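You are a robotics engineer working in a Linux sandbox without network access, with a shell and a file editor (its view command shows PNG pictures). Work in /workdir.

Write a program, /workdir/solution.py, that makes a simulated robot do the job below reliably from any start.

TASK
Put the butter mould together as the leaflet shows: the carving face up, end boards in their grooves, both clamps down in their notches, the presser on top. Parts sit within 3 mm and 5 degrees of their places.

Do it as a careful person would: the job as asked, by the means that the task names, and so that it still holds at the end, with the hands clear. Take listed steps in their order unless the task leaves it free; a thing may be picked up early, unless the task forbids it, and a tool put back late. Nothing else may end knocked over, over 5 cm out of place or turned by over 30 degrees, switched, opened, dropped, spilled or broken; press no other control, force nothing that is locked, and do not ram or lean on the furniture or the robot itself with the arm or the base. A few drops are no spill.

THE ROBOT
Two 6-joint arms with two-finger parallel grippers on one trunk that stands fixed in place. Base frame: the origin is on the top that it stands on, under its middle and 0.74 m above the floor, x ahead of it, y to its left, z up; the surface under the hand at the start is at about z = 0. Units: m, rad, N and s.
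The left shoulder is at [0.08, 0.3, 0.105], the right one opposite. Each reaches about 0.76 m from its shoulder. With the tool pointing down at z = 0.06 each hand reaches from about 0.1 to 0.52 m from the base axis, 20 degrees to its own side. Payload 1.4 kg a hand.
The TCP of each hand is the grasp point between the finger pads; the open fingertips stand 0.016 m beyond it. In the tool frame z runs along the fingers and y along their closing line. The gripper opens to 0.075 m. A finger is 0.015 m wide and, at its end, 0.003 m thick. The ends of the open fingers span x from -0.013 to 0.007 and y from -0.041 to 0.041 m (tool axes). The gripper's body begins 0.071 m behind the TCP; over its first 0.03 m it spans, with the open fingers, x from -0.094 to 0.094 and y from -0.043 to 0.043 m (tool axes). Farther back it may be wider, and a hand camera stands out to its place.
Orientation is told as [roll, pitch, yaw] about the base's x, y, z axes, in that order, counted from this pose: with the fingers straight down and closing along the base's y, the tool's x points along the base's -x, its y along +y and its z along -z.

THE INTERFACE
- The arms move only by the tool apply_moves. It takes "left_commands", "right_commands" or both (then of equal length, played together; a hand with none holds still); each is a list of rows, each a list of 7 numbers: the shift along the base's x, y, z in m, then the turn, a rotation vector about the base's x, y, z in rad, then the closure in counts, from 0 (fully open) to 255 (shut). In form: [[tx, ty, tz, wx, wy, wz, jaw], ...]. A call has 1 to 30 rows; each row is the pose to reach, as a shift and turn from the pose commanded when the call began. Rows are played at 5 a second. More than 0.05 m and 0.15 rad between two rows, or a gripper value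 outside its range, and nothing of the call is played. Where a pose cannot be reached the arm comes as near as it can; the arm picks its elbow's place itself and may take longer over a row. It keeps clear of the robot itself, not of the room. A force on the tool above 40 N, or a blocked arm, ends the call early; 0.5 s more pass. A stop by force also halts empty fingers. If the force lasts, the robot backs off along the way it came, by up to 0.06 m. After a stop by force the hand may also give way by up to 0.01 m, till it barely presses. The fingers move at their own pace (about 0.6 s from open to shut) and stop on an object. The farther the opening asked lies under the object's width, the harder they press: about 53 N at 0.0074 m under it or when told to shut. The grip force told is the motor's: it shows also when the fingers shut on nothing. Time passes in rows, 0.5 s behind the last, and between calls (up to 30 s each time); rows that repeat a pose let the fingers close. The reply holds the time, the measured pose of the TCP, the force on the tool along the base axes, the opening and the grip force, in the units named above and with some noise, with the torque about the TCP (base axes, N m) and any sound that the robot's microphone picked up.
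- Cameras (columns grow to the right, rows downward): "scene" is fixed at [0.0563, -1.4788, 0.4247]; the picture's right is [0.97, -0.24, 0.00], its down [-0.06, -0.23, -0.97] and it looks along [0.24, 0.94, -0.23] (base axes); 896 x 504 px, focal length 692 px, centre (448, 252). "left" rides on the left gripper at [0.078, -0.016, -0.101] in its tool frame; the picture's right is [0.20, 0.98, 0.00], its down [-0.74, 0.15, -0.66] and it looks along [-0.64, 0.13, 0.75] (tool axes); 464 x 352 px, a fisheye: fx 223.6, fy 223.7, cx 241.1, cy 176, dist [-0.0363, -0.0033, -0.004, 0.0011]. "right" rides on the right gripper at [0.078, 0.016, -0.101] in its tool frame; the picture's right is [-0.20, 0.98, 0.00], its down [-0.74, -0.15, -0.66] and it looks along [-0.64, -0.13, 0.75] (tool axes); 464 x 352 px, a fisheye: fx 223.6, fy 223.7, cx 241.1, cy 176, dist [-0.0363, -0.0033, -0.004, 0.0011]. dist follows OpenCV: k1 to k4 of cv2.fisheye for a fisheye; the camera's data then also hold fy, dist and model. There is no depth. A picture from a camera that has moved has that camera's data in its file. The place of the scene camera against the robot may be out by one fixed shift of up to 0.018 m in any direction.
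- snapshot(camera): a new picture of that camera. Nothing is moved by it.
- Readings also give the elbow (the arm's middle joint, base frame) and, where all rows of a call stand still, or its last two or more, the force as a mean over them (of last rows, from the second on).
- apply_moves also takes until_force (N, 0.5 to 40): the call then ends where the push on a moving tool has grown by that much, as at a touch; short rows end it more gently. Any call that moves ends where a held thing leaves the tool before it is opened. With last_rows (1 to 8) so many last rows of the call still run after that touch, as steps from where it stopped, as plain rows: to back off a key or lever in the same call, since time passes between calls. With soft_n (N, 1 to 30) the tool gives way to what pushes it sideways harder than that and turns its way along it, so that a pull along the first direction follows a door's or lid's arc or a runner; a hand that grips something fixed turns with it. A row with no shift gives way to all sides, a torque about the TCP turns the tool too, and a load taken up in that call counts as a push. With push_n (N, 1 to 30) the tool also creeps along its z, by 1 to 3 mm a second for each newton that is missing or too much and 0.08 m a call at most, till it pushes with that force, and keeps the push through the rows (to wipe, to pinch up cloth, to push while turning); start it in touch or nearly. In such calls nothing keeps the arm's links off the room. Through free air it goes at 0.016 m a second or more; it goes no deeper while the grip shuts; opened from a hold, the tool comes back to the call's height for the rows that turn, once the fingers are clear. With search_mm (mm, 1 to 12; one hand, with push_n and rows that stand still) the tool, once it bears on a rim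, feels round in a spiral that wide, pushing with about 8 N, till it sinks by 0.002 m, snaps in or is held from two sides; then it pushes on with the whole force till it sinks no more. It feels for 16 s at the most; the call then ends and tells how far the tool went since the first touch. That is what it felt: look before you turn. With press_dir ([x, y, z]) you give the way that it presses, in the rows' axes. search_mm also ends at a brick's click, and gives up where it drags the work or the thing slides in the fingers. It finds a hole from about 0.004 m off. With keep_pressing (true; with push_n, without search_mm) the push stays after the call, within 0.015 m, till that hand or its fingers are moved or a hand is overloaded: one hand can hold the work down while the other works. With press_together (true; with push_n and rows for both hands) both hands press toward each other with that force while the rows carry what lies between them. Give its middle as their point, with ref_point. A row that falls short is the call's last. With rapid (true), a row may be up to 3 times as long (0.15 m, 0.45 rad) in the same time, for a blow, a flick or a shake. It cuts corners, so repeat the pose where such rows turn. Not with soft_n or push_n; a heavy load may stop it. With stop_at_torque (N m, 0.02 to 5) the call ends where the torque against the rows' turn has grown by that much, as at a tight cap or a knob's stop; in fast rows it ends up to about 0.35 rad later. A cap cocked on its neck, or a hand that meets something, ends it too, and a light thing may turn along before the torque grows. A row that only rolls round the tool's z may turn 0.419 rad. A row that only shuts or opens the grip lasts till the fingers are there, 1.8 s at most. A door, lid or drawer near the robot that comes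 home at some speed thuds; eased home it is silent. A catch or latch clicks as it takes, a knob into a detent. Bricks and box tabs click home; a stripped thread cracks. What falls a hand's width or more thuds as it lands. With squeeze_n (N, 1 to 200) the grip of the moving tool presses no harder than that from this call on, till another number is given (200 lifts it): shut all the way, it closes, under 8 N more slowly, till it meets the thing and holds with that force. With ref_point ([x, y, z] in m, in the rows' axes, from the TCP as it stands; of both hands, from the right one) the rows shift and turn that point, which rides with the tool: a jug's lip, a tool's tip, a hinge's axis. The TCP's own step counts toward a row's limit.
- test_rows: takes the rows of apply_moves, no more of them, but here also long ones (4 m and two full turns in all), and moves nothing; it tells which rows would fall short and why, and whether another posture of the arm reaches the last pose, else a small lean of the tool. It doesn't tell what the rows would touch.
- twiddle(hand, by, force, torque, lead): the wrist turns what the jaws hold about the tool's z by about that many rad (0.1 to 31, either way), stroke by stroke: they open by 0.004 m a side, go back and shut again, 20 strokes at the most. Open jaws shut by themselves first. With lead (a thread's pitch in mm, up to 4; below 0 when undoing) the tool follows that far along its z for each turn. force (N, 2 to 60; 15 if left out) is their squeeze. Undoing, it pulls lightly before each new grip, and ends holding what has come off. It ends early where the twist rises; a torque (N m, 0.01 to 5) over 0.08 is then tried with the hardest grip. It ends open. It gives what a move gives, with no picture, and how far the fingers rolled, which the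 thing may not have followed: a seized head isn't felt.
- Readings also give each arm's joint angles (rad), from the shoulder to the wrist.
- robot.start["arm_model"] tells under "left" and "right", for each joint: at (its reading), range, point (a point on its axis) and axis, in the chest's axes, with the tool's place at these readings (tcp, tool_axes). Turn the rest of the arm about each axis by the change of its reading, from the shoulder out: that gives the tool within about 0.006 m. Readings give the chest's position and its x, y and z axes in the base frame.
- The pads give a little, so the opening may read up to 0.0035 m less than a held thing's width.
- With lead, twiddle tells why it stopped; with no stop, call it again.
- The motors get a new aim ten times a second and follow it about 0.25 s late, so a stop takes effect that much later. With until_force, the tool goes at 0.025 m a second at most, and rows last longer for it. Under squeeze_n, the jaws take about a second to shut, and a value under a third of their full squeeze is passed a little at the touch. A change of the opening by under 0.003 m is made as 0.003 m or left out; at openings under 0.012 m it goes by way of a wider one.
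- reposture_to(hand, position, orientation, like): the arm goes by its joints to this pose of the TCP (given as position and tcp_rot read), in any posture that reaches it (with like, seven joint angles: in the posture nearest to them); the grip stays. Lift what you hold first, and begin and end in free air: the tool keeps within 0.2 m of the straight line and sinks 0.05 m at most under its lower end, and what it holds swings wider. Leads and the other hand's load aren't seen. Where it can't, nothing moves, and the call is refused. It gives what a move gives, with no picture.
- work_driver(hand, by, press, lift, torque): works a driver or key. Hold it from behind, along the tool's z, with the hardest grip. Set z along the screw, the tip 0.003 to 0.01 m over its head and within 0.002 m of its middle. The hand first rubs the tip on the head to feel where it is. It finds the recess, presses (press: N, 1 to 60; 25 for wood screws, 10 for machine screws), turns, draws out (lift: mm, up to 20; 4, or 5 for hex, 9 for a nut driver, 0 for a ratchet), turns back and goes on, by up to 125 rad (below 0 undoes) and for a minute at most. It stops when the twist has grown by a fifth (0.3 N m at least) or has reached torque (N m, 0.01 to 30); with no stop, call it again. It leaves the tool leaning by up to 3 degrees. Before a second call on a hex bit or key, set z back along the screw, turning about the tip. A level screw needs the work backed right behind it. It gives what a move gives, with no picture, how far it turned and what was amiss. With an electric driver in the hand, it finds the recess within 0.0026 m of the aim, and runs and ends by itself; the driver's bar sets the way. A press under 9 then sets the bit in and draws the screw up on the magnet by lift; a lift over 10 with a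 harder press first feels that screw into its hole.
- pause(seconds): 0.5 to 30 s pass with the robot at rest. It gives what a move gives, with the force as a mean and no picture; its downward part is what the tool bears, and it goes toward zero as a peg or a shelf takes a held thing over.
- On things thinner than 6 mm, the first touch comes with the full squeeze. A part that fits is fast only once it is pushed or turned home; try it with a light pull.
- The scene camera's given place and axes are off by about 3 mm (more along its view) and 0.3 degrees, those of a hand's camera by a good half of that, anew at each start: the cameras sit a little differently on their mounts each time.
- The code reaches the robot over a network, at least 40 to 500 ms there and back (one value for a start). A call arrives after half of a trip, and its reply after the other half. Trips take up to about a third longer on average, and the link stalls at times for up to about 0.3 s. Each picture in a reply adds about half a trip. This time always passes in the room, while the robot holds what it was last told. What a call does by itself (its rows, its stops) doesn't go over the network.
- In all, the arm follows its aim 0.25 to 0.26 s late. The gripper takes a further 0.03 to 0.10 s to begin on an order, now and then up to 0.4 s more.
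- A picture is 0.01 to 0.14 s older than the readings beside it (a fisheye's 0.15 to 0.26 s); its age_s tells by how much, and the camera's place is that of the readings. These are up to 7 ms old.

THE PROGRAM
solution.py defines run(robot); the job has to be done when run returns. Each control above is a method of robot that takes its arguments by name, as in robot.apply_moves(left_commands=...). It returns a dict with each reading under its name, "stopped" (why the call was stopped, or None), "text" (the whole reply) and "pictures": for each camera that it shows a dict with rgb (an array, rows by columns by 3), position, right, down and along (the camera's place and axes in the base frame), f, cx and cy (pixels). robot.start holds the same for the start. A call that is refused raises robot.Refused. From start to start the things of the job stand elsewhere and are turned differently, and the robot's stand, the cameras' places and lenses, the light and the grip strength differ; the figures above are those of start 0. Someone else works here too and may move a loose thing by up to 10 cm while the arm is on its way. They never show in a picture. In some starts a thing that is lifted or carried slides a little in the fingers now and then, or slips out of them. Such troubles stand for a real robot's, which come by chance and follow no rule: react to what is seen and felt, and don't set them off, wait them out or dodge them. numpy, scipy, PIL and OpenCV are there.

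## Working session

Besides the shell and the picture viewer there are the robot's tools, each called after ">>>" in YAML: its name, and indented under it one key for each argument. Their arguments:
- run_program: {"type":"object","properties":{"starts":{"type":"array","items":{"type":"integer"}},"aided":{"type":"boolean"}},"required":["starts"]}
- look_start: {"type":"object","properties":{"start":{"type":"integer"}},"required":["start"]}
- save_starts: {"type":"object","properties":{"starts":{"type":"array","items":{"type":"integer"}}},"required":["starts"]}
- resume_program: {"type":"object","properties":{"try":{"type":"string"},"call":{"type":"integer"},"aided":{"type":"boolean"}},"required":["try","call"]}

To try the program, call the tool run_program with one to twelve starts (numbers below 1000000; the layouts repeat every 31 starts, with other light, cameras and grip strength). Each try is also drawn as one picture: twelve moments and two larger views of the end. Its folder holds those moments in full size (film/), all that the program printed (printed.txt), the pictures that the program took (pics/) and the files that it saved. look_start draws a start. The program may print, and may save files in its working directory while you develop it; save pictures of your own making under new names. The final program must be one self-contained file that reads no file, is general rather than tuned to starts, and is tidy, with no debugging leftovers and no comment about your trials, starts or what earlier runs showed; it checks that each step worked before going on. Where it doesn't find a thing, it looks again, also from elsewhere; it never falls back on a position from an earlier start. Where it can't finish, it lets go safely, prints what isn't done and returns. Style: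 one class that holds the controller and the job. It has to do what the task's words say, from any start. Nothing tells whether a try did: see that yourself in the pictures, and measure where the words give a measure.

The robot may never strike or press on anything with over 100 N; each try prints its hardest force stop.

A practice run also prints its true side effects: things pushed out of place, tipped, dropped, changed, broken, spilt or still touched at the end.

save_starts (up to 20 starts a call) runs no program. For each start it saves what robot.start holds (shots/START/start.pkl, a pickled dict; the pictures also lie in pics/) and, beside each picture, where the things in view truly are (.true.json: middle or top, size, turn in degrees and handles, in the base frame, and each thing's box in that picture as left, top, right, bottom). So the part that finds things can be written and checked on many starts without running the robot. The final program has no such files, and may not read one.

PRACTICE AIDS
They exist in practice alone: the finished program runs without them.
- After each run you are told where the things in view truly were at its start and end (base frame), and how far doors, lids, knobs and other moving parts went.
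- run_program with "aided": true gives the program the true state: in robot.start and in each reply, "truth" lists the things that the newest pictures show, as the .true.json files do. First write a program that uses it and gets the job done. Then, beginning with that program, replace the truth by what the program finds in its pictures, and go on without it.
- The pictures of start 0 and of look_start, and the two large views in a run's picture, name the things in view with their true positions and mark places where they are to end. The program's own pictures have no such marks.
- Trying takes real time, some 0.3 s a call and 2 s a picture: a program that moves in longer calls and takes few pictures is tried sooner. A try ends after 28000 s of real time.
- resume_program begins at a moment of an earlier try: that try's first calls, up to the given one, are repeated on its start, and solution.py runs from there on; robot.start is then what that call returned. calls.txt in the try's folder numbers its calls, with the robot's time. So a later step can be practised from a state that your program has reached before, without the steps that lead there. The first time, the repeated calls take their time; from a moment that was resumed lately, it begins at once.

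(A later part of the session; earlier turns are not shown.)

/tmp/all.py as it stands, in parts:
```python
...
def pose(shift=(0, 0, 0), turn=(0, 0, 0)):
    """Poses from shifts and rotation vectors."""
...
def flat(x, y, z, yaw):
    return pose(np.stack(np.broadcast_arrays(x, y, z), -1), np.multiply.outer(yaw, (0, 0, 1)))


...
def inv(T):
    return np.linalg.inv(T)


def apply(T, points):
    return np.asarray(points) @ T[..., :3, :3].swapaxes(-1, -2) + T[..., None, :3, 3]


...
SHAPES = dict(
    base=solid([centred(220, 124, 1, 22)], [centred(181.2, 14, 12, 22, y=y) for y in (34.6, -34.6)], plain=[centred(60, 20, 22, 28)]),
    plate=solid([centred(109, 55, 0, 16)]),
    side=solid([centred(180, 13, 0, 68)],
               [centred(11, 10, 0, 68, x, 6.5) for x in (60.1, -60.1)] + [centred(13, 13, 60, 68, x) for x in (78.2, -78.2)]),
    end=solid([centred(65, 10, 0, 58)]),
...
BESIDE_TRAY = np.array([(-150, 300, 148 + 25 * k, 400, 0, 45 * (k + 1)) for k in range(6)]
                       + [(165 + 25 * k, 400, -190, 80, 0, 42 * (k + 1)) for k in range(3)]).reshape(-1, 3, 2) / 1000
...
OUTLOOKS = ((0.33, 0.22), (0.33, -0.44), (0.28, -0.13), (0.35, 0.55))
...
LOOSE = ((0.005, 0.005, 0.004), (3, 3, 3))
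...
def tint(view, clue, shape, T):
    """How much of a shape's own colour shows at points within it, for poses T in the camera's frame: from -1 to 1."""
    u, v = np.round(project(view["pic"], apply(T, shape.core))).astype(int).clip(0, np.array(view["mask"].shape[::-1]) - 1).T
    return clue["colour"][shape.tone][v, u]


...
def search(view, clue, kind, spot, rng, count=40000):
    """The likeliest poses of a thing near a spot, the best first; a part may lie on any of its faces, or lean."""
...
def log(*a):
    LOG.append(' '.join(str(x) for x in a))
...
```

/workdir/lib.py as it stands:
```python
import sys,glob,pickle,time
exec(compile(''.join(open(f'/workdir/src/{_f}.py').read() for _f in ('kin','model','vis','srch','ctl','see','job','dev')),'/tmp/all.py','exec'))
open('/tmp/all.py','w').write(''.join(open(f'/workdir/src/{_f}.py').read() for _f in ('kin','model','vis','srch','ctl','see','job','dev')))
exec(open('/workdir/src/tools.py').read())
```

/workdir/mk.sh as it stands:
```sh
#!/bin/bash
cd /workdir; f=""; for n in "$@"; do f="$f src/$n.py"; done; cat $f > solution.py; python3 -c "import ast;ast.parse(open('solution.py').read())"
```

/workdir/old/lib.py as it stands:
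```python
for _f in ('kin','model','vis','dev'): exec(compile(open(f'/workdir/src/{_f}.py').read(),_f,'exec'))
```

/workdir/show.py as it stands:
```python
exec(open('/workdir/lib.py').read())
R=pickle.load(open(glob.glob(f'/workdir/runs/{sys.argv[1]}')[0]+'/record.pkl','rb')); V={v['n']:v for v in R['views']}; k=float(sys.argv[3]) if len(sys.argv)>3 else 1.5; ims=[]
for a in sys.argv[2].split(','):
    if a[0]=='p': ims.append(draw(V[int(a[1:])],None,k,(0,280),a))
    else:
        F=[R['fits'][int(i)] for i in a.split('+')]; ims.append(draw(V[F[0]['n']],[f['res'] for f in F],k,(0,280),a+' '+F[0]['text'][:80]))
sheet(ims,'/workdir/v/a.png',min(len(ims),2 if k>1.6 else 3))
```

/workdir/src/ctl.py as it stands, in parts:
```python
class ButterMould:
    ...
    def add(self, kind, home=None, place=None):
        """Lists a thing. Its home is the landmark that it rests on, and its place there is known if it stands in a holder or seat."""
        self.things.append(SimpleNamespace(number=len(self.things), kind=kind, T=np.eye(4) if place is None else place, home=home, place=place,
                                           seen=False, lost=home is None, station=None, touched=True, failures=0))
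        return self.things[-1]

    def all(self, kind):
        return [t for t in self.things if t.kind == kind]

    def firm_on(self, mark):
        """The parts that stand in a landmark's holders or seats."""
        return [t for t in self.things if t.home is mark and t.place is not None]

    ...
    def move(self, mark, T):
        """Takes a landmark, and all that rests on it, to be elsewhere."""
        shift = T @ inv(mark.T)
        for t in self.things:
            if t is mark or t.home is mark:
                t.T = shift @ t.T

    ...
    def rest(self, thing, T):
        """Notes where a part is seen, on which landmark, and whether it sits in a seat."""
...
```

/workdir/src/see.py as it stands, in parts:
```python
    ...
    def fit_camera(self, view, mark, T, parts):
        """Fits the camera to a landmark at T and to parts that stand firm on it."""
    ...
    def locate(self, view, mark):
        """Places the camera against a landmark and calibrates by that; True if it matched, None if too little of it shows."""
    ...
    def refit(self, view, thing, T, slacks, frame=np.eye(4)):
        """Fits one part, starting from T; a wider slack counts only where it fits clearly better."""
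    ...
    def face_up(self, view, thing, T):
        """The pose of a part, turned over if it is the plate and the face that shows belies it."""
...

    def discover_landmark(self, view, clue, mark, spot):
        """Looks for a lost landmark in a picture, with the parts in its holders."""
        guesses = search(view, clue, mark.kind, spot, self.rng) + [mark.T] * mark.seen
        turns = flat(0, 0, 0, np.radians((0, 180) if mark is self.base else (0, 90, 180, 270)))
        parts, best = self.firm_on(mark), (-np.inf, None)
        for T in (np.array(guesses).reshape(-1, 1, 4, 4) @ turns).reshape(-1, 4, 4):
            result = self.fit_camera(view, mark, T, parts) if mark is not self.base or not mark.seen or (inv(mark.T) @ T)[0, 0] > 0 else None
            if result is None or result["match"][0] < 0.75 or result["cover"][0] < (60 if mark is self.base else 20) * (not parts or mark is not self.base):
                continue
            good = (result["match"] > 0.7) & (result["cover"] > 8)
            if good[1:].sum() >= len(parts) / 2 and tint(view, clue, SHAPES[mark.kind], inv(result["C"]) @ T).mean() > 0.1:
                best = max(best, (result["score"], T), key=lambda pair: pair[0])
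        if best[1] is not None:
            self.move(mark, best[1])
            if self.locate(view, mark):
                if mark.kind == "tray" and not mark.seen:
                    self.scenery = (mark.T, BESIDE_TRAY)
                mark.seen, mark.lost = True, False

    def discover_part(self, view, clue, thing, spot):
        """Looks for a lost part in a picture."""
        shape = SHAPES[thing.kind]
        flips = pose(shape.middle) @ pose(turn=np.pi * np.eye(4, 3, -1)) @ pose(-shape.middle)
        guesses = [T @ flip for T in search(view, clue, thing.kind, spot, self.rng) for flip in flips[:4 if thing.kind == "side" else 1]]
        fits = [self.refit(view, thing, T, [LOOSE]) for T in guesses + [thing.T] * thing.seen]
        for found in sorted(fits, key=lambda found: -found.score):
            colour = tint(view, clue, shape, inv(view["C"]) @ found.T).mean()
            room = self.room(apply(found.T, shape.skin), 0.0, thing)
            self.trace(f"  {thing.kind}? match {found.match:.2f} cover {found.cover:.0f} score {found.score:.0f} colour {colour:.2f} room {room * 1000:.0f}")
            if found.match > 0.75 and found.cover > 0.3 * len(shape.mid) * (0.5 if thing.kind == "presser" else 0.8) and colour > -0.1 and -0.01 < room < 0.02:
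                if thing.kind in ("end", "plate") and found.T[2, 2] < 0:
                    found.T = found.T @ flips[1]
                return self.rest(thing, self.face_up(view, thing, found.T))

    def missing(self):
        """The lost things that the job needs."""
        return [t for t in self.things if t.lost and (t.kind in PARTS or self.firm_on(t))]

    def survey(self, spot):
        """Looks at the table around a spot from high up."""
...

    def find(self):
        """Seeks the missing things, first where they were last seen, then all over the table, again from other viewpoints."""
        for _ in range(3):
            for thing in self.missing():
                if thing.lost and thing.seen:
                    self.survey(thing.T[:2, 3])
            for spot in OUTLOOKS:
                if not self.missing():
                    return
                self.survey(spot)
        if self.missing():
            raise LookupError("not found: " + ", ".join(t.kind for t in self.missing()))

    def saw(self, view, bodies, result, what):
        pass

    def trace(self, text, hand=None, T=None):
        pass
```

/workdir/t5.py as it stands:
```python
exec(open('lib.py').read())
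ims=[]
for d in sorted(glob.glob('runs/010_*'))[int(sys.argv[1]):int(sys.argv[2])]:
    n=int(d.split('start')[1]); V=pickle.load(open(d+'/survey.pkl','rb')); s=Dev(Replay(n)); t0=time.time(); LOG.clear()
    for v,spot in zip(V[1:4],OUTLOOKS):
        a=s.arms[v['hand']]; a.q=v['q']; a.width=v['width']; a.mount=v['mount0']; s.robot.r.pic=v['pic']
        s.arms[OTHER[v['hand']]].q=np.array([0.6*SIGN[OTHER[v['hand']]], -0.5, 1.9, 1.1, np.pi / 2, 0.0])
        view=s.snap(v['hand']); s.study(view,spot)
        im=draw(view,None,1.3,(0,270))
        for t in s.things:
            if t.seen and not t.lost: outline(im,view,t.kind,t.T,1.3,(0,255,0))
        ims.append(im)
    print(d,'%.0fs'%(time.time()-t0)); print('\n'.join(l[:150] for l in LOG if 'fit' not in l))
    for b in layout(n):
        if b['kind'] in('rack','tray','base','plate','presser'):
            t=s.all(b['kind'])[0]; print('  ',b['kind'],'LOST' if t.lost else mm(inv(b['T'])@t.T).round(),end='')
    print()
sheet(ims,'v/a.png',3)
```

View /workdir/v/a.png

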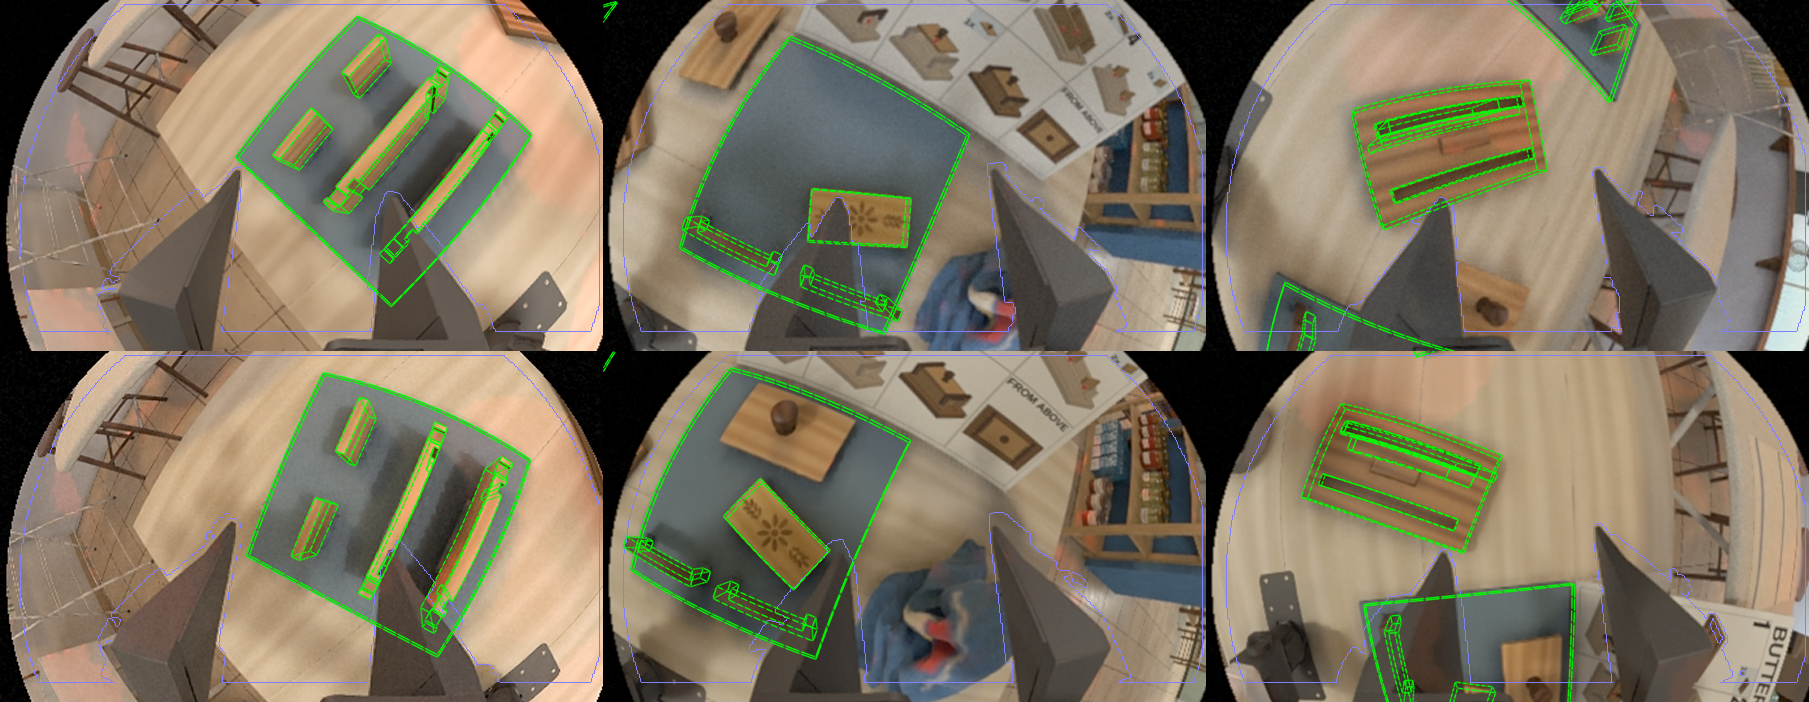

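```bash
cd /workdir && python3 - <<'E'
s=open('src/see.py').read()
a=s.index('    def discover_landmark'); b=s.index('    def missing')
s=s[:a]+'''    def discover_landmark(self, view, clue, mark, spot):
        """Looks for a lost landmark in a picture, with the parts in its holders or seats."""
        turns = flat(0, 0, 0, np.radians((0, 180) if mark is self.base else (0, 90, 180, 270)))
        guesses = [T @ turn for T in search(view, clue, mark.kind, spot, self.rng) for turn in turns] + [mark.T] * mark.seen
        parts, best, chosen = self.firm_on(mark), 25.0, None
        for T in guesses:
            result = self.fit_camera(view, mark, T, parts)
            if result and result["match"][0] > 0.75 and result["score"] > max(best, 0.25 * result["cover"].sum()):
                shown = (result["match"] > 0.7) & (result["cover"] > 8)
                self.trace(f"  {mark.kind}? {result['match'][:len(parts) + 1]} {result['cover'][:len(parts) + 1]} score {result['score']:.0f}")
                if shown[1:].sum() >= len(parts) / 2 and tint(view, clue, SHAPES[mark.kind], inv(result["C"]) @ T).mean() > 0.1:
                    best, chosen = result["score"], T
        if chosen is not None:
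            self.move(mark, chosen)
            if self.locate(view, mark):
                if mark.kind == "tray" and not mark.seen:
                    self.scenery = (mark.T, BESIDE_TRAY)
                mark.seen, mark.lost = True, False

    def discover_part(self, view, clue, thing, spot):
        """Looks for a lost part in a picture; the longer it has been sought, the less clearly it has to show."""
        shape, strict = SHAPES[thing.kind], max(1 - 0.1 * thing.sought, 0.5)
        flips = pose(shape.middle) @ pose(turn=np.pi * np.eye(4, 3, -1)) @ pose(-shape.middle)
        guesses = [T @ flip for T in search(view, clue, thing.kind, spot, self.rng) for flip in flips[:4 if thing.kind == "side" else 1]]
        fits = [self.refit(view, thing, T, [LOOSE]) for T in guesses + [thing.T] * thing.seen]
        for found in sorted(fits, key=lambda found: -found.score):
            colour = tint(view, clue, shape, inv(view["C"]) @ found.T).mean()
            room = self.room(apply(found.T, shape.skin), 0.0, thing)
            self.trace(f"  {thing.kind}? match {found.match:.2f} cover {found.cover:.0f} score {found.score:.0f} colour {colour:.2f} room {room * 1000:.0f}")
            if found.match > 0.75 and found.score > strict * max(12, 0.45 * found.cover) and colour > -0.1 and -0.01 < room < 0.02:
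                turned = thing.kind in ("end", "plate") and found.T[2, 2] < 0
                thing.sought = 0
                return self.rest(thing, self.face_up(view, thing, found.T @ flips[int(turned)]))
        thing.sought += thing.seen

'''+s[b:]
a=s.index('    def find'); b=s.index('    def saw')
s=s[:a]+'''    def find(self):
        """Seeks the missing things, first where they were last seen, then all over the table, again from other viewpoints."""
        for spread in (0.0, 0.04, 0.08):
            for thing in self.missing():
                last = thing if thing.seen else self.all("tray")[0]
                for aside in (0.0, 0.05):
                    if thing.lost and last.seen:
                        self.survey(last.T[:2, 3] + aside * self.rng.normal(size=2))
            for spot in OUTLOOKS:
                if self.missing():
                    self.survey(spot + spread * self.rng.normal(size=2))
        if self.missing():
            raise LookupError("not found: " + ", ".join(t.kind for t in self.missing()))

'''+s[b:]
open('src/see.py','w').write(s)
s=open('src/ctl.py').read()
s=s.replace("touched=True, failures=0))","touched=True, sought=0, failures=0))")
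open('src/ctl.py','w').write(s)
E
python3 t5.py 0 4 | grep -v '^no\|FOUND\|carving' | cut -c1-200; ./mk.sh kin model vis srch ctl see job dev exp7; timeout 100 python3 fake.py 3 | tail -4 | cut -c1-100
```

```text
runs/010_start1 15s
  rack? [1.   0.97 0.97 0.95 0.96] [36.32 52.63 60.36 10.87 18.7 ] score 139 @ 1
  tray? [0.94 1.   1.  ] [41.25 10.33 15.12] score 55 @ 2
  tray? [0.94 1.   1.  ] [41.25 10.32 15.11] score 56 @ 2
  presser? match 1.00 cover 33 score 33 colour 0.94 room -1 @ 2
  plate? match 1.00 cover 26 score 24 colour 1.00 room -4 @ 2
  base? [0.99] [114.89] score 87 @ 3
  base? [0.99] [114.89] score 87 @ 3
  base? [0.99] [114.89] score 87 @ 3
  base? [0.99] [114.89] score 87 @ 3
   base [   1.    5.    0.   -0.   -0. -180.]   plate [   0.    1.   -3.    3.   -5. -180.]   presser [ 3.  2. -1. -0.  0. -0.]   rack [-1. -5.  0.  0.  0. -0.]   tray [ 1. -3.  0.  0.  0. -0.]
runs/010_start2 16s
  rack? [1.   0.99 0.95 0.96 0.94] [45.   33.62 55.25 20.9  18.74] score 137 @ 1
  tray? [1.   0.45 0.49] [34.   27.46 30.89] score 30 @ 2
  tray? [0.83 0.91 1.  ] [46.   11.24 21.17] score 59 @ 2
  presser? match 0.96 cover 40 score 30 colour 1.00 room -3 @ 2
  plate? match 0.99 cover 28 score 27 colour 1.00 room -2 @ 2
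  base? [1.] [156.52] score 110 @ 3
   base [ -6.  -1.   0.   0.   0. 178.]   plate [ 12. -10.  -0.  -2.  -3. 177.]   presser [ 16.  -8.  -1.   1.   6. 177.]   rack [-8. 15.  0.  0.  0.  3.]   tray [ 12. -11.   0.   0.   0.  -2.]
runs/010_start3 22s
  rack? [1.   0.94 0.96 1.   1.  ] [49.   26.29 52.   20.41 18.63] score 137 @ 1
  rack? [1.   0.94 0.96 1.   1.  ] [49.   26.29 52.   20.41 18.63] score 138 @ 1
  tray? [1.   0.86 0.78] [44.   12.51 27.72] score 61 @ 2
  tray? [1.   0.86 0.78] [44.   12.5  27.72] score 61 @ 2
  presser? match 0.79 cover 17 score 8 colour 0.96 room 1 @ 2
  presser? match 0.71 cover 17 score 6 colour 0.97 room -4 @ 2
  presser? match 0.69 cover 16 score 6 colour 0.98 room -2 @ 2
  presser? match 0.49 cover 51 score -1 colour 0.90 room 6 @ 2
  plate? match 1.00 cover 20 score 20 colour 0.79 room -1 @ 2
  base? [0.97] [91.11] score 60 @ 3
  presser? match 0.78 cover 40 score 7 colour 0.05 room -5 @ 3
  presser? match 0.72 cover 43 score 5 colour 0.05 room -10 @ 3
  presser? match 0.85 cover 7 score 3 colour 0.92 room 12 @ 3
  presser? match 0.57 cover 46 score 1 colour 0.05 room 9 @ 3
   base [-4. -1.  0.  0.  0. -2.]   plate [ -6.  -2.   1.   2.   1. 178.]   presser LOST   rack [ 7. -2.  0.  0.  0. -1.]   tray [ 5.  5. -0.  0.  0. -2.]
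runs/010_start5 20s
  rack? [1.   1.   1.   0.99 1.  ] [48.   35.88 30.78 19.94 17.49] score 135 @ 1
  rack? [1.   1.   1.   0.99 1.  ] [48.   35.88 30.78 19.94 17.49] score 135 @ 1
  tray? [1.   0.91 0.93] [44.   18.05 26.4 ] score 71 @ 2
  presser? match 1.00 cover 25 score 23 colour 0.94 room -4 @ 2
  plate? match 1.00 cover 23 score 23 colour 1.00 room -1 @ 2
  base? [0.99] [89.93] score 64 @ 3
  base? [0.99] [89.93] score 64 @ 3
  base? [0.99] [89.93] score 64 @ 3
   base [  0.  -3.   0.   0.   0. 179.]   plate [ 4. -0.  3. -4. -2. -1.]   presser [ 5.  2. -2.  1.  1. -1.]   rack [ 0. -4.  0.  0.  0. -2.]   tray [ 4.  0.  0.  0.  0. -1.]
The butter mould is together.
calls 150 pics 0 t 373.20000000000033 cpu 9
left foot [0. 0. 0. 0. 0. 0.] off [0. 0. 0. 0. 0. 0.] sag [0. 0. 0. 0.] mount [0. 0. 0. 0. 0. 0.]
right foot [0. 0. 0. 0. 0. 0.] off [0. 0. 0. 0. 0. 0.] sag [0. 0. 0. 0.] mount [0. 0. 0. 0. 0. 0.]
```

>>> run_program:
  starts: [35,38,42,52]
  aided: true

```text
start 35: the program ran to its end; ended at 1091 s after 414 calls; force stops 0; side effects: none; picture: runs/013_start35/film.png
truly, at the start (base frame, m): butter mould base middle [0.321, 0.279, 0.014], turned 4.0 degrees; grooved mould side middle [0.313, 0.517, 0.042], turned 94.0 degrees; mould end board middle [0.458, 0.586, 0.037], turned -86.0 degrees; mould clamp middle [0.28, -0.069, 0.034], turned -90.0 degrees; grooved mould side middle [0.383, 0.522, 0.042], turned 94.0 degrees; mould end board middle [0.467, 0.47, 0.037], turned -86.0 degrees; mould clamp middle [0.28, -0.201, 0.034], turned -90.0 degrees; carved print plate middle [0.37, -0.25, 0.016], turned 177.0 degrees; butter presser middle [0.426, -0.062, 0.038], turned -102.0 degrees; small blue t-shirt middle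 [0.325, -0.395, 0.035], its own corners (two of the hem, then the upper outer ends) [[0.258, -0.395, 0.002], [0.313, -0.392, 0.002], [0.359, -0.49, 0.001], [0.271, -0.318, 0.001]], the middle of its top edge [0.43, -0.407, 0.004], 21% lying open; mould presser board middle [0.38, -0.135, 0.008], turned -90.0 degrees; butter mould leaflet middle [0.627, -0.21, 0.133], turned -90.0 degrees; mould side board middle [0.408, 0.524, 0.009], turned -86.0 degrees
truly, at the end (base frame, m): butter mould base middle [0.204, 0.105, 0.014], turned 7.0 degrees; grooved mould side middle [0.199, 0.14, 0.046], turned -174.0 degrees; mould clamp middle [0.28, 0.114, 0.068], turned -84.0 degrees; grooved mould side middle [0.207, 0.071, 0.046], turned 6.0 degrees; mould clamp middle [0.126, 0.097, 0.068], turned -84.0 degrees; butter presser middle [0.203, 0.106, 0.098], turned 6.0 degrees; small blue t-shirt middle [0.325, -0.395, 0.035], its own corners (two of the hem, then the upper outer ends) [[0.258, -0.395, 0.002], [0.313, -0.392, 0.002], [0.359, -0.49, 0.001], [0.271, -0.318, 0.001]], the middle of its top edge [0.43, -0.407, 0.004], 21% lying open; mould side board middle [0.408, 0.524, 0.009], turned -86.0 degrees; mould presser board middle [0.38, -0.135, 0.008], turned -90.0 degrees; butter mould leaflet middle [0.627, -0.21, 0.133], turned -90.0 degrees
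Trying again, as the fingers met something on their way to the presser
Trying again, as the presser does not enter its seat
Trying again, as the presser does not enter its seat
Trying again, as the presser does not enter its seat
The butter mould is together.

start 38: the program ran to its end; ended at 557 s after 226 calls; force stops 0; side effects: none; picture: runs/013_start38/film.png
truly, at the start (base frame, m): butter mould base middle [0.248, -0.098, 0.014], turned 159.0 degrees; grooved mould side middle [0.227, 0.224, 0.042], turned 102.0 degrees; mould end board middle [0.362, 0.312, 0.037], turned -78.0 degrees; mould clamp middle [0.18, -0.419, 0.034], turned -90.0 degrees; grooved mould side middle [0.296, 0.239, 0.042], turned 102.0 degrees; mould end board middle [0.386, 0.199, 0.037], turned -78.0 degrees; mould clamp middle [0.18, -0.551, 0.034], turned -90.0 degrees; carved print plate middle [0.313, -0.344, 0.015], turned 73.0 degrees; butter presser middle [0.358, -0.485, 0.038], turned -90.0 degrees; mould side board middle [0.32, 0.244, 0.009], turned -78.0 degrees; mould presser board middle [0.28, -0.485, 0.008], turned -90.0 degrees; butter mould leaflet middle [0.534, -0.551, 0.133], turned -90.0 degrees; linen napkin middle [0.831, -0.262, 0.14], its own corners [[0.673, -0.417, 0.141], [0.975, -0.419, 0.14], [0.983, -0.116, 0.142], [0.681, -0.113, 0.14]], 100% lying open
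truly, at the end (base frame, m): butter mould base middle [0.193, -0.05, 0.014], turned 179.0 degrees; grooved mould side middle [0.192, -0.085, 0.046], turned -1.0 degrees; mould end board middle [0.133, -0.048, 0.051], turned 89.0 degrees; mould clamp middle [0.115, -0.048, 0.068], turned 89.0 degrees; grooved mould side middle [0.194, -0.016, 0.046], turned 179.0 degrees; mould end board middle [0.253, -0.051, 0.051], turned -91.0 degrees; mould clamp middle [0.271, -0.052, 0.068], turned 89.0 degrees; carved print plate middle [0.193, -0.05, 0.03], turned -1.0 degrees; butter presser middle [0.193, -0.049, 0.098], turned -1.0 degrees; mould presser board middle [0.28, -0.485, 0.008], turned -90.0 degrees; mould side board middle [0.32, 0.244, 0.009], turned -78.0 degrees; butter mould leaflet middle [0.534, -0.551, 0.133], turned -90.0 degrees; small blue t-shirt middle [0.225, -0.745, 0.035], its own corners (two of the hem, then the upper outer ends) [[0.158, -0.745, 0.002], [0.213, -0.742, 0.002], [0.259, -0.84, 0.001], [0.171, -0.668, 0.001]], the middle of its top edge [0.33, -0.757, 0.004], 21% lying open
The butter mould is together.

start 42: the program ran to its end; ended at 525 s after 240 calls; force stops 0; side effects: none; picture: runs/013_start42/film.png
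truly, at the start (base frame, m): butter mould base middle [0.252, -0.078, 0.014], turned 162.0 degrees; grooved mould side middle [0.222, 0.243, 0.042], turned 115.0 degrees; mould end board middle [0.332, 0.36, 0.037], turned -65.0 degrees; mould clamp middle [0.18, -0.369, 0.034], turned -90.0 degrees; grooved mould side middle [0.285, 0.273, 0.042], turned 115.0 degrees; mould end board middle [0.382, 0.255, 0.037], turned -65.0 degrees; mould clamp middle [0.18, -0.501, 0.034], turned -90.0 degrees; carved print plate middle [0.316, -0.508, 0.016], turned 128.0 degrees; butter presser middle [0.278, -0.293, 0.037], turned -149.0 degrees; mould side board middle [0.307, 0.284, 0.009], turned -65.0 degrees; mould presser board middle [0.28, -0.435, 0.008], turned -90.0 degrees; butter mould leaflet middle [0.527, -0.51, 0.133], turned -90.0 degrees; linen napkin middle [0.831, -0.212, 0.14], its own corners [[0.673, -0.367, 0.141], [0.975, -0.369, 0.14], [0.983, -0.066, 0.142], [0.681, -0.063, 0.14]], 100% lying open; small blue t-shirt middle [0.225, -0.695, 0.035], its own corners (two of the hem, then the upper outer ends) [[0.158, -0.695, 0.002], [0.213, -0.692, 0.002], [0.259, -0.79, 0.001], [0.171, -0.618, 0.001]], the middle of its top edge [0.33, -0.707, 0.004], 21% lying open
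truly, at the end (base frame, m): butter mould base middle [0.204, -0.035, 0.014], turned -179.0 degrees; grooved mould side middle [0.203, -0.001, 0.046], turned -179.0 degrees; mould end board middle [0.143, -0.036, 0.051], turned -89.0 degrees; mould clamp middle [0.125, -0.037, 0.068], turned 91.0 degrees; grooved mould side middle [0.204, -0.07, 0.046], turned 1.0 degrees; mould end board middle [0.263, -0.034, 0.051], turned -89.0 degrees; mould clamp middle [0.281, -0.035, 0.068], turned 91.0 degrees; carved print plate middle [0.204, -0.035, 0.03], turned -179.0 degrees; butter presser middle [0.203, -0.035, 0.098], turned -179.0 degrees; mould presser board middle [0.28, -0.435, 0.008], turned -90.0 degrees; mould side board middle [0.307, 0.284, 0.009], turned -65.0 degrees; butter mould leaflet middle [0.527, -0.51, 0.133], turned -90.0 degrees; small blue t-shirt middle [0.225, -0.695, 0.035], its own corners (two of the hem, then the upper outer ends) [[0.158, -0.695, 0.002], [0.213, -0.692, 0.002], [0.259, -0.79, 0.001], [0.171, -0.618, 0.001]], the middle of its top edge [0.33, -0.707, 0.004], 21% lying open
The butter mould is together.

start 52: the program ran to its end; ended at 641 s after 257 calls; force stops 0; side effects: none; picture: runs/013_start52/film.png
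truly, at the start (base frame, m): butter mould base middle [0.329, -0.117, 0.014], turned 57.0 degrees; grooved mould side middle [0.307, 0.236, 0.042], turned 95.0 degrees; mould end board middle [0.451, 0.307, 0.037], turned -85.0 degrees; mould clamp middle [0.28, -0.369, 0.034], turned -90.0 degrees; grooved mould side middle [0.376, 0.242, 0.042], turned 95.0 degrees; mould end board middle [0.461, 0.192, 0.037], turned -85.0 degrees; mould clamp middle [0.28, -0.501, 0.034], turned -90.0 degrees; carved print plate middle [0.461, -0.296, 0.015], turned 6.0 degrees; butter presser middle [0.458, -0.435, 0.038], turned -90.0 degrees; mould side board middle [0.401, 0.245, 0.009], turned -85.0 degrees; mould presser board middle [0.38, -0.435, 0.008], turned -90.0 degrees; small blue t-shirt middle [0.325, -0.695, 0.035], its own corners (two of the hem, then the upper outer ends) [[0.258, -0.695, 0.002], [0.313, -0.692, 0.002], [0.359, -0.79, 0.001], [0.271, -0.618, 0.001]], the middle of its top edge [0.43, -0.707, 0.004], 21% lying open; welcome goods board middle [0.65, 0.33, -0.188], turned -90.0 degrees; nougat bar middle [0.65, 0.415, -0.176], turned 0.0 degrees; butter mould leaflet middle [0.631, -0.486, 0.133], turned -91.0 degrees
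truly, at the end (base frame, m): butter mould base middle [0.211, 0.004, 0.014], turned 148.0 degrees; grooved mould side middle [0.193, -0.025, 0.046], turned -32.0 degrees; mould end board middle [0.16, 0.036, 0.051], turned -122.0 degrees; mould clamp middle [0.145, 0.046, 0.068], turned 58.0 degrees; grooved mould side middle [0.23, 0.034, 0.046], turned 148.0 degrees; mould end board middle [0.262, -0.028, 0.051], turned -122.0 degrees; mould clamp middle [0.277, -0.037, 0.068], turned 58.0 degrees; carved print plate middle [0.211, 0.004, 0.03], turned 148.0 degrees; butter presser middle [0.211, 0.005, 0.098], turned -32.0 degrees; mould presser board middle [0.38, -0.435, 0.008], turned -90.0 degrees; mould side board middle [0.401, 0.245, 0.009], turned -85.0 degrees; small blue t-shirt middle [0.325, -0.695, 0.035], its own corners (two of the hem, then the upper outer ends) [[0.258, -0.695, 0.002], [0.313, -0.692, 0.002], [0.359, -0.79, 0.001], [0.271, -0.618, 0.001]], the middle of its top edge [0.43, -0.707, 0.004], 21% lying open; butter mould leaflet middle [0.631, -0.486, 0.133], turned -91.0 degrees
The butter mould is together.
```

```bash
cd /workdir && awk '/== presser/{f=1} f' runs/013_start35/log.txt | cut -c1-190 | head -42
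```

```text
== presser left cost 0.03 grip [-0.   -0.    0.05  0.09 -0.16  1.04] 0.055 @ 234
  fit 265 pic 63 call 236 left tray:0.98/25 s 23.6 d [-2.09  0.18  0.05 -0.16  0.22 -0.12]
  fit 266 pic 63 call 236 left presser:0.47/40 s -1.8 d [ 0.12  2.38  0.66 -0.63  0.11 -0.03]
  fit 267 pic 63 call 236 left presser:1.00/56 s 34.1 d [  1.15  -3.07   1.31 -15.6   -0.73  -0.21]
  fit 268 pic 64 call 238 left tray:1.00/19 s 17.7 d [-0.34 -0.94  0.12  0.25 -0.18  0.19]
  fit 269 pic 64 call 238 left presser:1.00/51 s 38.9 d [-0.64  1.77  1.48 -0.25 -0.23  0.05]
  fit 270 pic 64 call 238 left presser:1.00/51 s 41.8 d [-0.67  1.82  1.55 -0.14 -0.25  0.05]
   ODD 239 [('left hand out of reach, approached as far as the arm can', 'row 13 (row 13: joint 4 at its end (1 is at the shoulder); short by 0.014 m and 0.052 rad)')]
  at grip @ 241 [14.76 -0.51  3.2   0.09 -0.18 -0.23] w 0.0552 F [-4.9, 5.7, -1.1] bias [ 0.1  1.7 -1.7  1.7  0.   0.2]
TROUBLE the fingers met something on their way to the presser @ 242
== presser right cost 0.06 grip [-0.   -0.01  0.05  0.27 -0.27  1.55] 0.055 @ 242
  fit 271 pic 65 call 245 right tray:0.97/26 s 19.5 d [ 2.18 -0.31 -1.97  0.09 -0.04 -0.04]
  fit 272 pic 65 call 245 right presser:0.96/59 s 40.5 d [ 0.67 -1.88 -1.21  0.08  0.03 -0.07]
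  fit 273 pic 65 call 245 right presser:0.96/59 s 43.0 d [ 0.7  -1.95 -1.23 -0.01 -0.   -0.1 ]
  fit 274 pic 66 call 247 right tray:0.97/20 s 15.5 d [ 0.76 -0.48  0.24  0.04 -0.09 -0.03]
  fit 275 pic 66 call 247 right presser:1.00/57 s 44.8 d [-0.29  0.29  0.29  0.17  0.31  0.06]
  fit 276 pic 66 call 247 right presser:1.00/57 s 45.0 d [-0.29  0.27  0.35  0.19  0.45  0.15]
  at grip @ 250 [-1.02  0.   -0.48 -0.03  0.02  0.08] w 0.0552 F [-2.7, -2.5, -0.2] bias [ 0.1 -0.2 -0.2  0.  -0.   0. ]
  gripped @ 251 [-1.01 -0.36 -0.88  0.06  0.05  0.06] w 0.0272 F [-3.1, -1.6, 0.4] bias [ 0.1 -0.2 -0.2  0.  -0.   0. ]
   truth presser [210.  85. 139.] yaw 11.0 tilt 0
  fit 277 pic 67 call 255 right presser:0.88/56 s 7.9 d [-0.26  0.14 -0.79  0.06  1.11 -3.12]
  fit 278 pic 67 call 255 right presser:0.58/56 s 6.6 d [-1.25 -0.67  0.03  4.45  0.22 -0.37]
  fit 279 pic 67 call 255 right base:0.82/46 side:0.00/0 side:0.88/34 end:0.63/0 end:0.99/2 clamp:0.94/22 clamp:0.84/18 plate:1.00/1 s 54.1 d [-0.37 -0.8  -1.77  0.14  0.05 -0.18]
   truth presser [208.  88. 116.] yaw 14.0 tilt 2
  fit 280 pic 68 call 257 right presser:0.84/56 s 0.3 d [-0.06 -0.06 -0.6  -0.12  1.18 -2.98]
  fit 281 pic 68 call 257 right presser:0.75/56 s 1.3 d [-0.09 -0.02 -0.51 -0.63  1.21 -2.3 ]
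  fit 282 pic 68 call 257 right base:0.81/52 side:0.00/0 side:0.94/18 end:0.00/0 end:0.21/0 clamp:0.93/27 clamp:0.87/28 plate:0.00/0 s 62.5 d [ 0.57 -0.4   0.04 -0.1   0.12  0.03]
   truth presser [208.  89. 111.] yaw 13.0 tilt 6
  fit 283 pic 69 call 262 right presser:0.49/54 s -4.1 d [-1.29  0.57  0.31  0.18  0.61 -0.64]
  fit 284 pic 69 call 262 right presser:0.57/58 s 1.9 d [-1.35 -5.6   0.12  0.39  0.5  -0.33]
  fit 285 pic 69 call 262 right base:0.87/46 side:0.00/0 side:0.95/18 end:0.07/0 end:0.16/0 clamp:0.91/39 clamp:0.88/31 plate:0.00/0 s 70.8 d [-0.21  0.02 -0.02 -0.06  0.03  0.01]
  hover @ 262 [ 0.09 -0.35 14.04 -0.17  0.11  0.23] w 0.0272 F [0.6, -0.7, -2.3] bias [ 0.  -0.5 -0.2 -0.4  0.1  0.1]
  sunk to 0.004 @ 263 [ 0.05  2.59  9.57  0.76 -0.51  0.06] w 0.027 F [-1.5, -2.3, 0.4] bias [ 0.  -0.5 -0.2 -0.4  0.1  0.1]
  fit 286 pic 70 call 267 right presser:0.41/55 s -8.3 d [-0.86  0.33  0.57  0.02  0.14 -0.15]
  fit 287 pic 70 call 267 right presser:0.56/58 s -2.1 d [-0.13 -6.26 -1.81  5.33 -0.05 -0.03]
  slid [-0.06 -0.06 -0.6  -0.12  1.18 -2.98] @ 267
  fit 288 pic 70 call 267 right base:0.87/46 side:0.00/0 side:0.93/18 end:0.20/0 end:1.00/0 clamp:0.89/39 clamp:0.89/29 plate:0.00/0 s 67.9 d [-0.4   0.03 -0.12  0.14 -0.01 -0.  ]
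  hover @ 267 [ 0.54 -0.83 15.98 -0.13  0.01  0.02] w 0.027 F [0.3, -0.1, -1.7] bias [ 0.1 -0.2 -0.6 -0.1  0.1  0.1]
  sunk to 0.004 @ 268 [ 2.77  0.02 12.61  0.59 -1.03  0.14] w 0.027 F [-0.5, -2.4, 0.4] bias [ 0.1 -0.2 -0.6 -0.1  0.1  0.1]
   truth side [199. 125.  46.] yaw -164.0 tilt 1
  fit 289 pic 71 call 272 right presser:0.42/56 s -8.7 d [ 0.03  0.33  0.14  0.16 -0.39  0.53]
  fit 290 pic 71 call 272 right presser:0.67/57 s 6.1 d [ -1.19 -10.7    2.84  -1.33   0.16   0.16]
```

```bash
cd /workdir && cat > brief.py <<'E'
import sys,glob,re
for d in sorted(glob.glob('/workdir/runs/'+sys.argv[1])):
    out=[];hov=pr=0
    for l in open(d+'/log.txt'):
        l=l.rstrip()
        if l.startswith('== '): out.append('|'+' '.join(l.split()[1:3]));hov=pr=0
        elif l.startswith('  hover'): hov+=1
        elif l.startswith('  pressed'): pr+=1
        elif l.startswith('seated'):
            v=[abs(float(x)) for x in re.search(r'\[(.*)\]',l).group(1).split()]
            out.append(f"h{hov}p{pr}{'' if 'True' in l else ' NOT'}({max(v[:3]):.1f},{max(v[3:]):.1f})")
        elif l.startswith('  slid'):
            v=[float(x) for x in re.search(r'\[(.*)\]',l).group(1).split()]; out.append(f"slid({max(v[:3],key=abs):.0f},{max(v[3:],key=abs):.0f})")
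        elif l.startswith('TROUBLE'): out.append('\n   !'+l[8:])
        elif 'STOP' in l or 'Error' in l: out.append('\n   '+l.strip()[:110])
        elif l.startswith('FOUND') and any(o.startswith('|') for o in out): out.append('FOUND '+l.split()[1])
        elif l.startswith('calls'): out.append('| '+' '.join(l.split()[:4]+l.split()[6:]))
    print(d.split('/')[-1],' '.join(out))
E
python3 brief.py '013_*'
```

```text
013_start35 |base left |plate right slid(-2,1) h2p1(0.4,0.2) |side left h2p1(0.6,0.4) |side left slid(-5,-2) h2p1(0.4,0.1) |end left h1p1(0.3,0.4) |end left h1p1(0.2,0.2) |clamp right h2p1(0.3,0.5) |clamp left h2p1(0.8,0.2) |presser left 
   !the fingers met something on their way to the presser @ 242 |presser right slid(-1,-3) slid(-11,-1) 
   !the presser does not enter its seat @ 298 slid(-3,-5) 
   !the presser does not enter its seat @ 343 
   !the presser does not enter its seat @ 388 slid(9,-2) slid(-2,-2) h25p4(1.7,1.3) | calls 414 pics 105 cpu 80
013_start38 |base left |plate right h1p1(0.7,0.2) |side left slid(-1,1) h1p1(0.3,0.3) |side left h1p1(0.4,0.4) |end left h1p1(0.2,0.3) |end left h1p1(0.3,0.1) |clamp right h2p1(0.4,0.3) |clamp right h2p1(0.3,0.3) |presser right h1p1(1.1,0.2) | calls 226 pics 65 cpu 48
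013_start42 |base left |plate right h1p1(0.5,0.3) |side left h1p1(0.3,0.3) |side left h1p1(0.4,0.3) |end left h1p1(0.7,0.4) |end left h1p1(0.3,0.2) |clamp right h2p1(0.5,0.5) |clamp right h2p1(0.3,0.3) |presser right h1p1(0.4,0.4) | calls 240 pics 67 cpu 53
013_start52 |base left |plate right h1p1(0.9,0.4) |side left h1p1(0.3,0.2) |side left h1p1(0.6,0.1) |end left h1p1(0.5,0.4) |end left h1p1(0.5,0.2) |clamp right h2p1(0.6,0.4) |clamp right slid(-3,6) h2p1(0.4,0.3) |presser right h1p1(1.8,0.8) | calls 257 pics 71 cpu 58
```

```bash
cd /workdir && python3 show.py 013_start35 277,280,283,290,p67,p69 1.4; grep 'presser:' runs/013_start{38,42,52}/log.txt | tail -32 | cut -c10-150 | awk 'NR%2==1'
```

```text
start42/log.txt:  fit 225 pic 62 call 224 right presser:0.92/31 s 18.1 d [-0.22 -1.23  0.76 -0.14  0.27  0.01]
start42/log.txt:  fit 228 pic 63 call 226 right presser:0.97/31 s 19.8 d [-0.17 -1.37  0.82  0.04  0.12 -0.08]
start42/log.txt:  fit 231 pic 64 call 231 right presser:0.97/31 s 17.4 d [-0.35 -1.36  1.08  0.02  0.28  0.03]
start42/log.txt:  fit 234 pic 65 call 234 right presser:0.98/31 s 17.1 d [-0.49 -1.05  0.79 -0.05  0.17 -0.01]
start42/log.txt:  fit 238 pic 66 call 237 right presser:1.00/37 s 24.9 d [-0.22 -0.05  0.38 -0.15  0.06  0.44]
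start42/log.txt:  fit 240 pic 67 call 239 right base:0.98/25 side:0.32/2 side:0.58/0 end:0.00/0 end:0.00/0 clamp:0.69/21 clamp:0.96/26 presse
start52/log.txt:  fit 55 pic 5 call 22 right presser:1.00/25 s 23.6 d [ 0.39  0.41  1.09  0.78 -0.8   0.24]
start52/log.txt:  fit 62 pic 6 call 24 right presser:1.00/22 s 21.8 d [-0.39  0.16  0.36 -0.46  0.39 -0.05]
start52/log.txt:  fit 74 pic 8 call 32 right presser:0.76/30 s 14.7 d [-0.06 -3.56  0.74 -3.39  0.07  0.3 ]
start52/log.txt:  fit 241 pic 64 call 233 right presser:0.85/60 s 40.5 d [-0.18  0.47  0.12 -0.39 -0.06 -0.12]
start52/log.txt:  fit 244 pic 65 call 235 right presser:0.85/55 s 37.0 d [ 0.07 -0.23 -0.09  0.31  0.39 -0.08]
start52/log.txt:  fit 246 pic 66 call 241 right presser:0.94/54 s 25.5 d [ 0.43  1.16  0.61  0.15 -0.09  0.21]
start52/log.txt:  fit 249 pic 67 call 243 right presser:0.94/55 s 26.9 d [0.42 1.17 0.63 0.22 0.05 0.09]
start52/log.txt:  fit 252 pic 68 call 248 right presser:0.95/55 s 27.4 d [0.4  1.25 0.79 0.27 0.12 0.23]
start52/log.txt:  fit 255 pic 69 call 251 right presser:0.89/55 s 22.1 d [-0.07  1.46  1.17  0.14  0.4   0.57]
start52/log.txt:  fit 259 pic 70 call 254 right presser:0.88/60 s 25.9 d [ 0.35  1.22  2.25 -0.6   0.01  0.06]
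```

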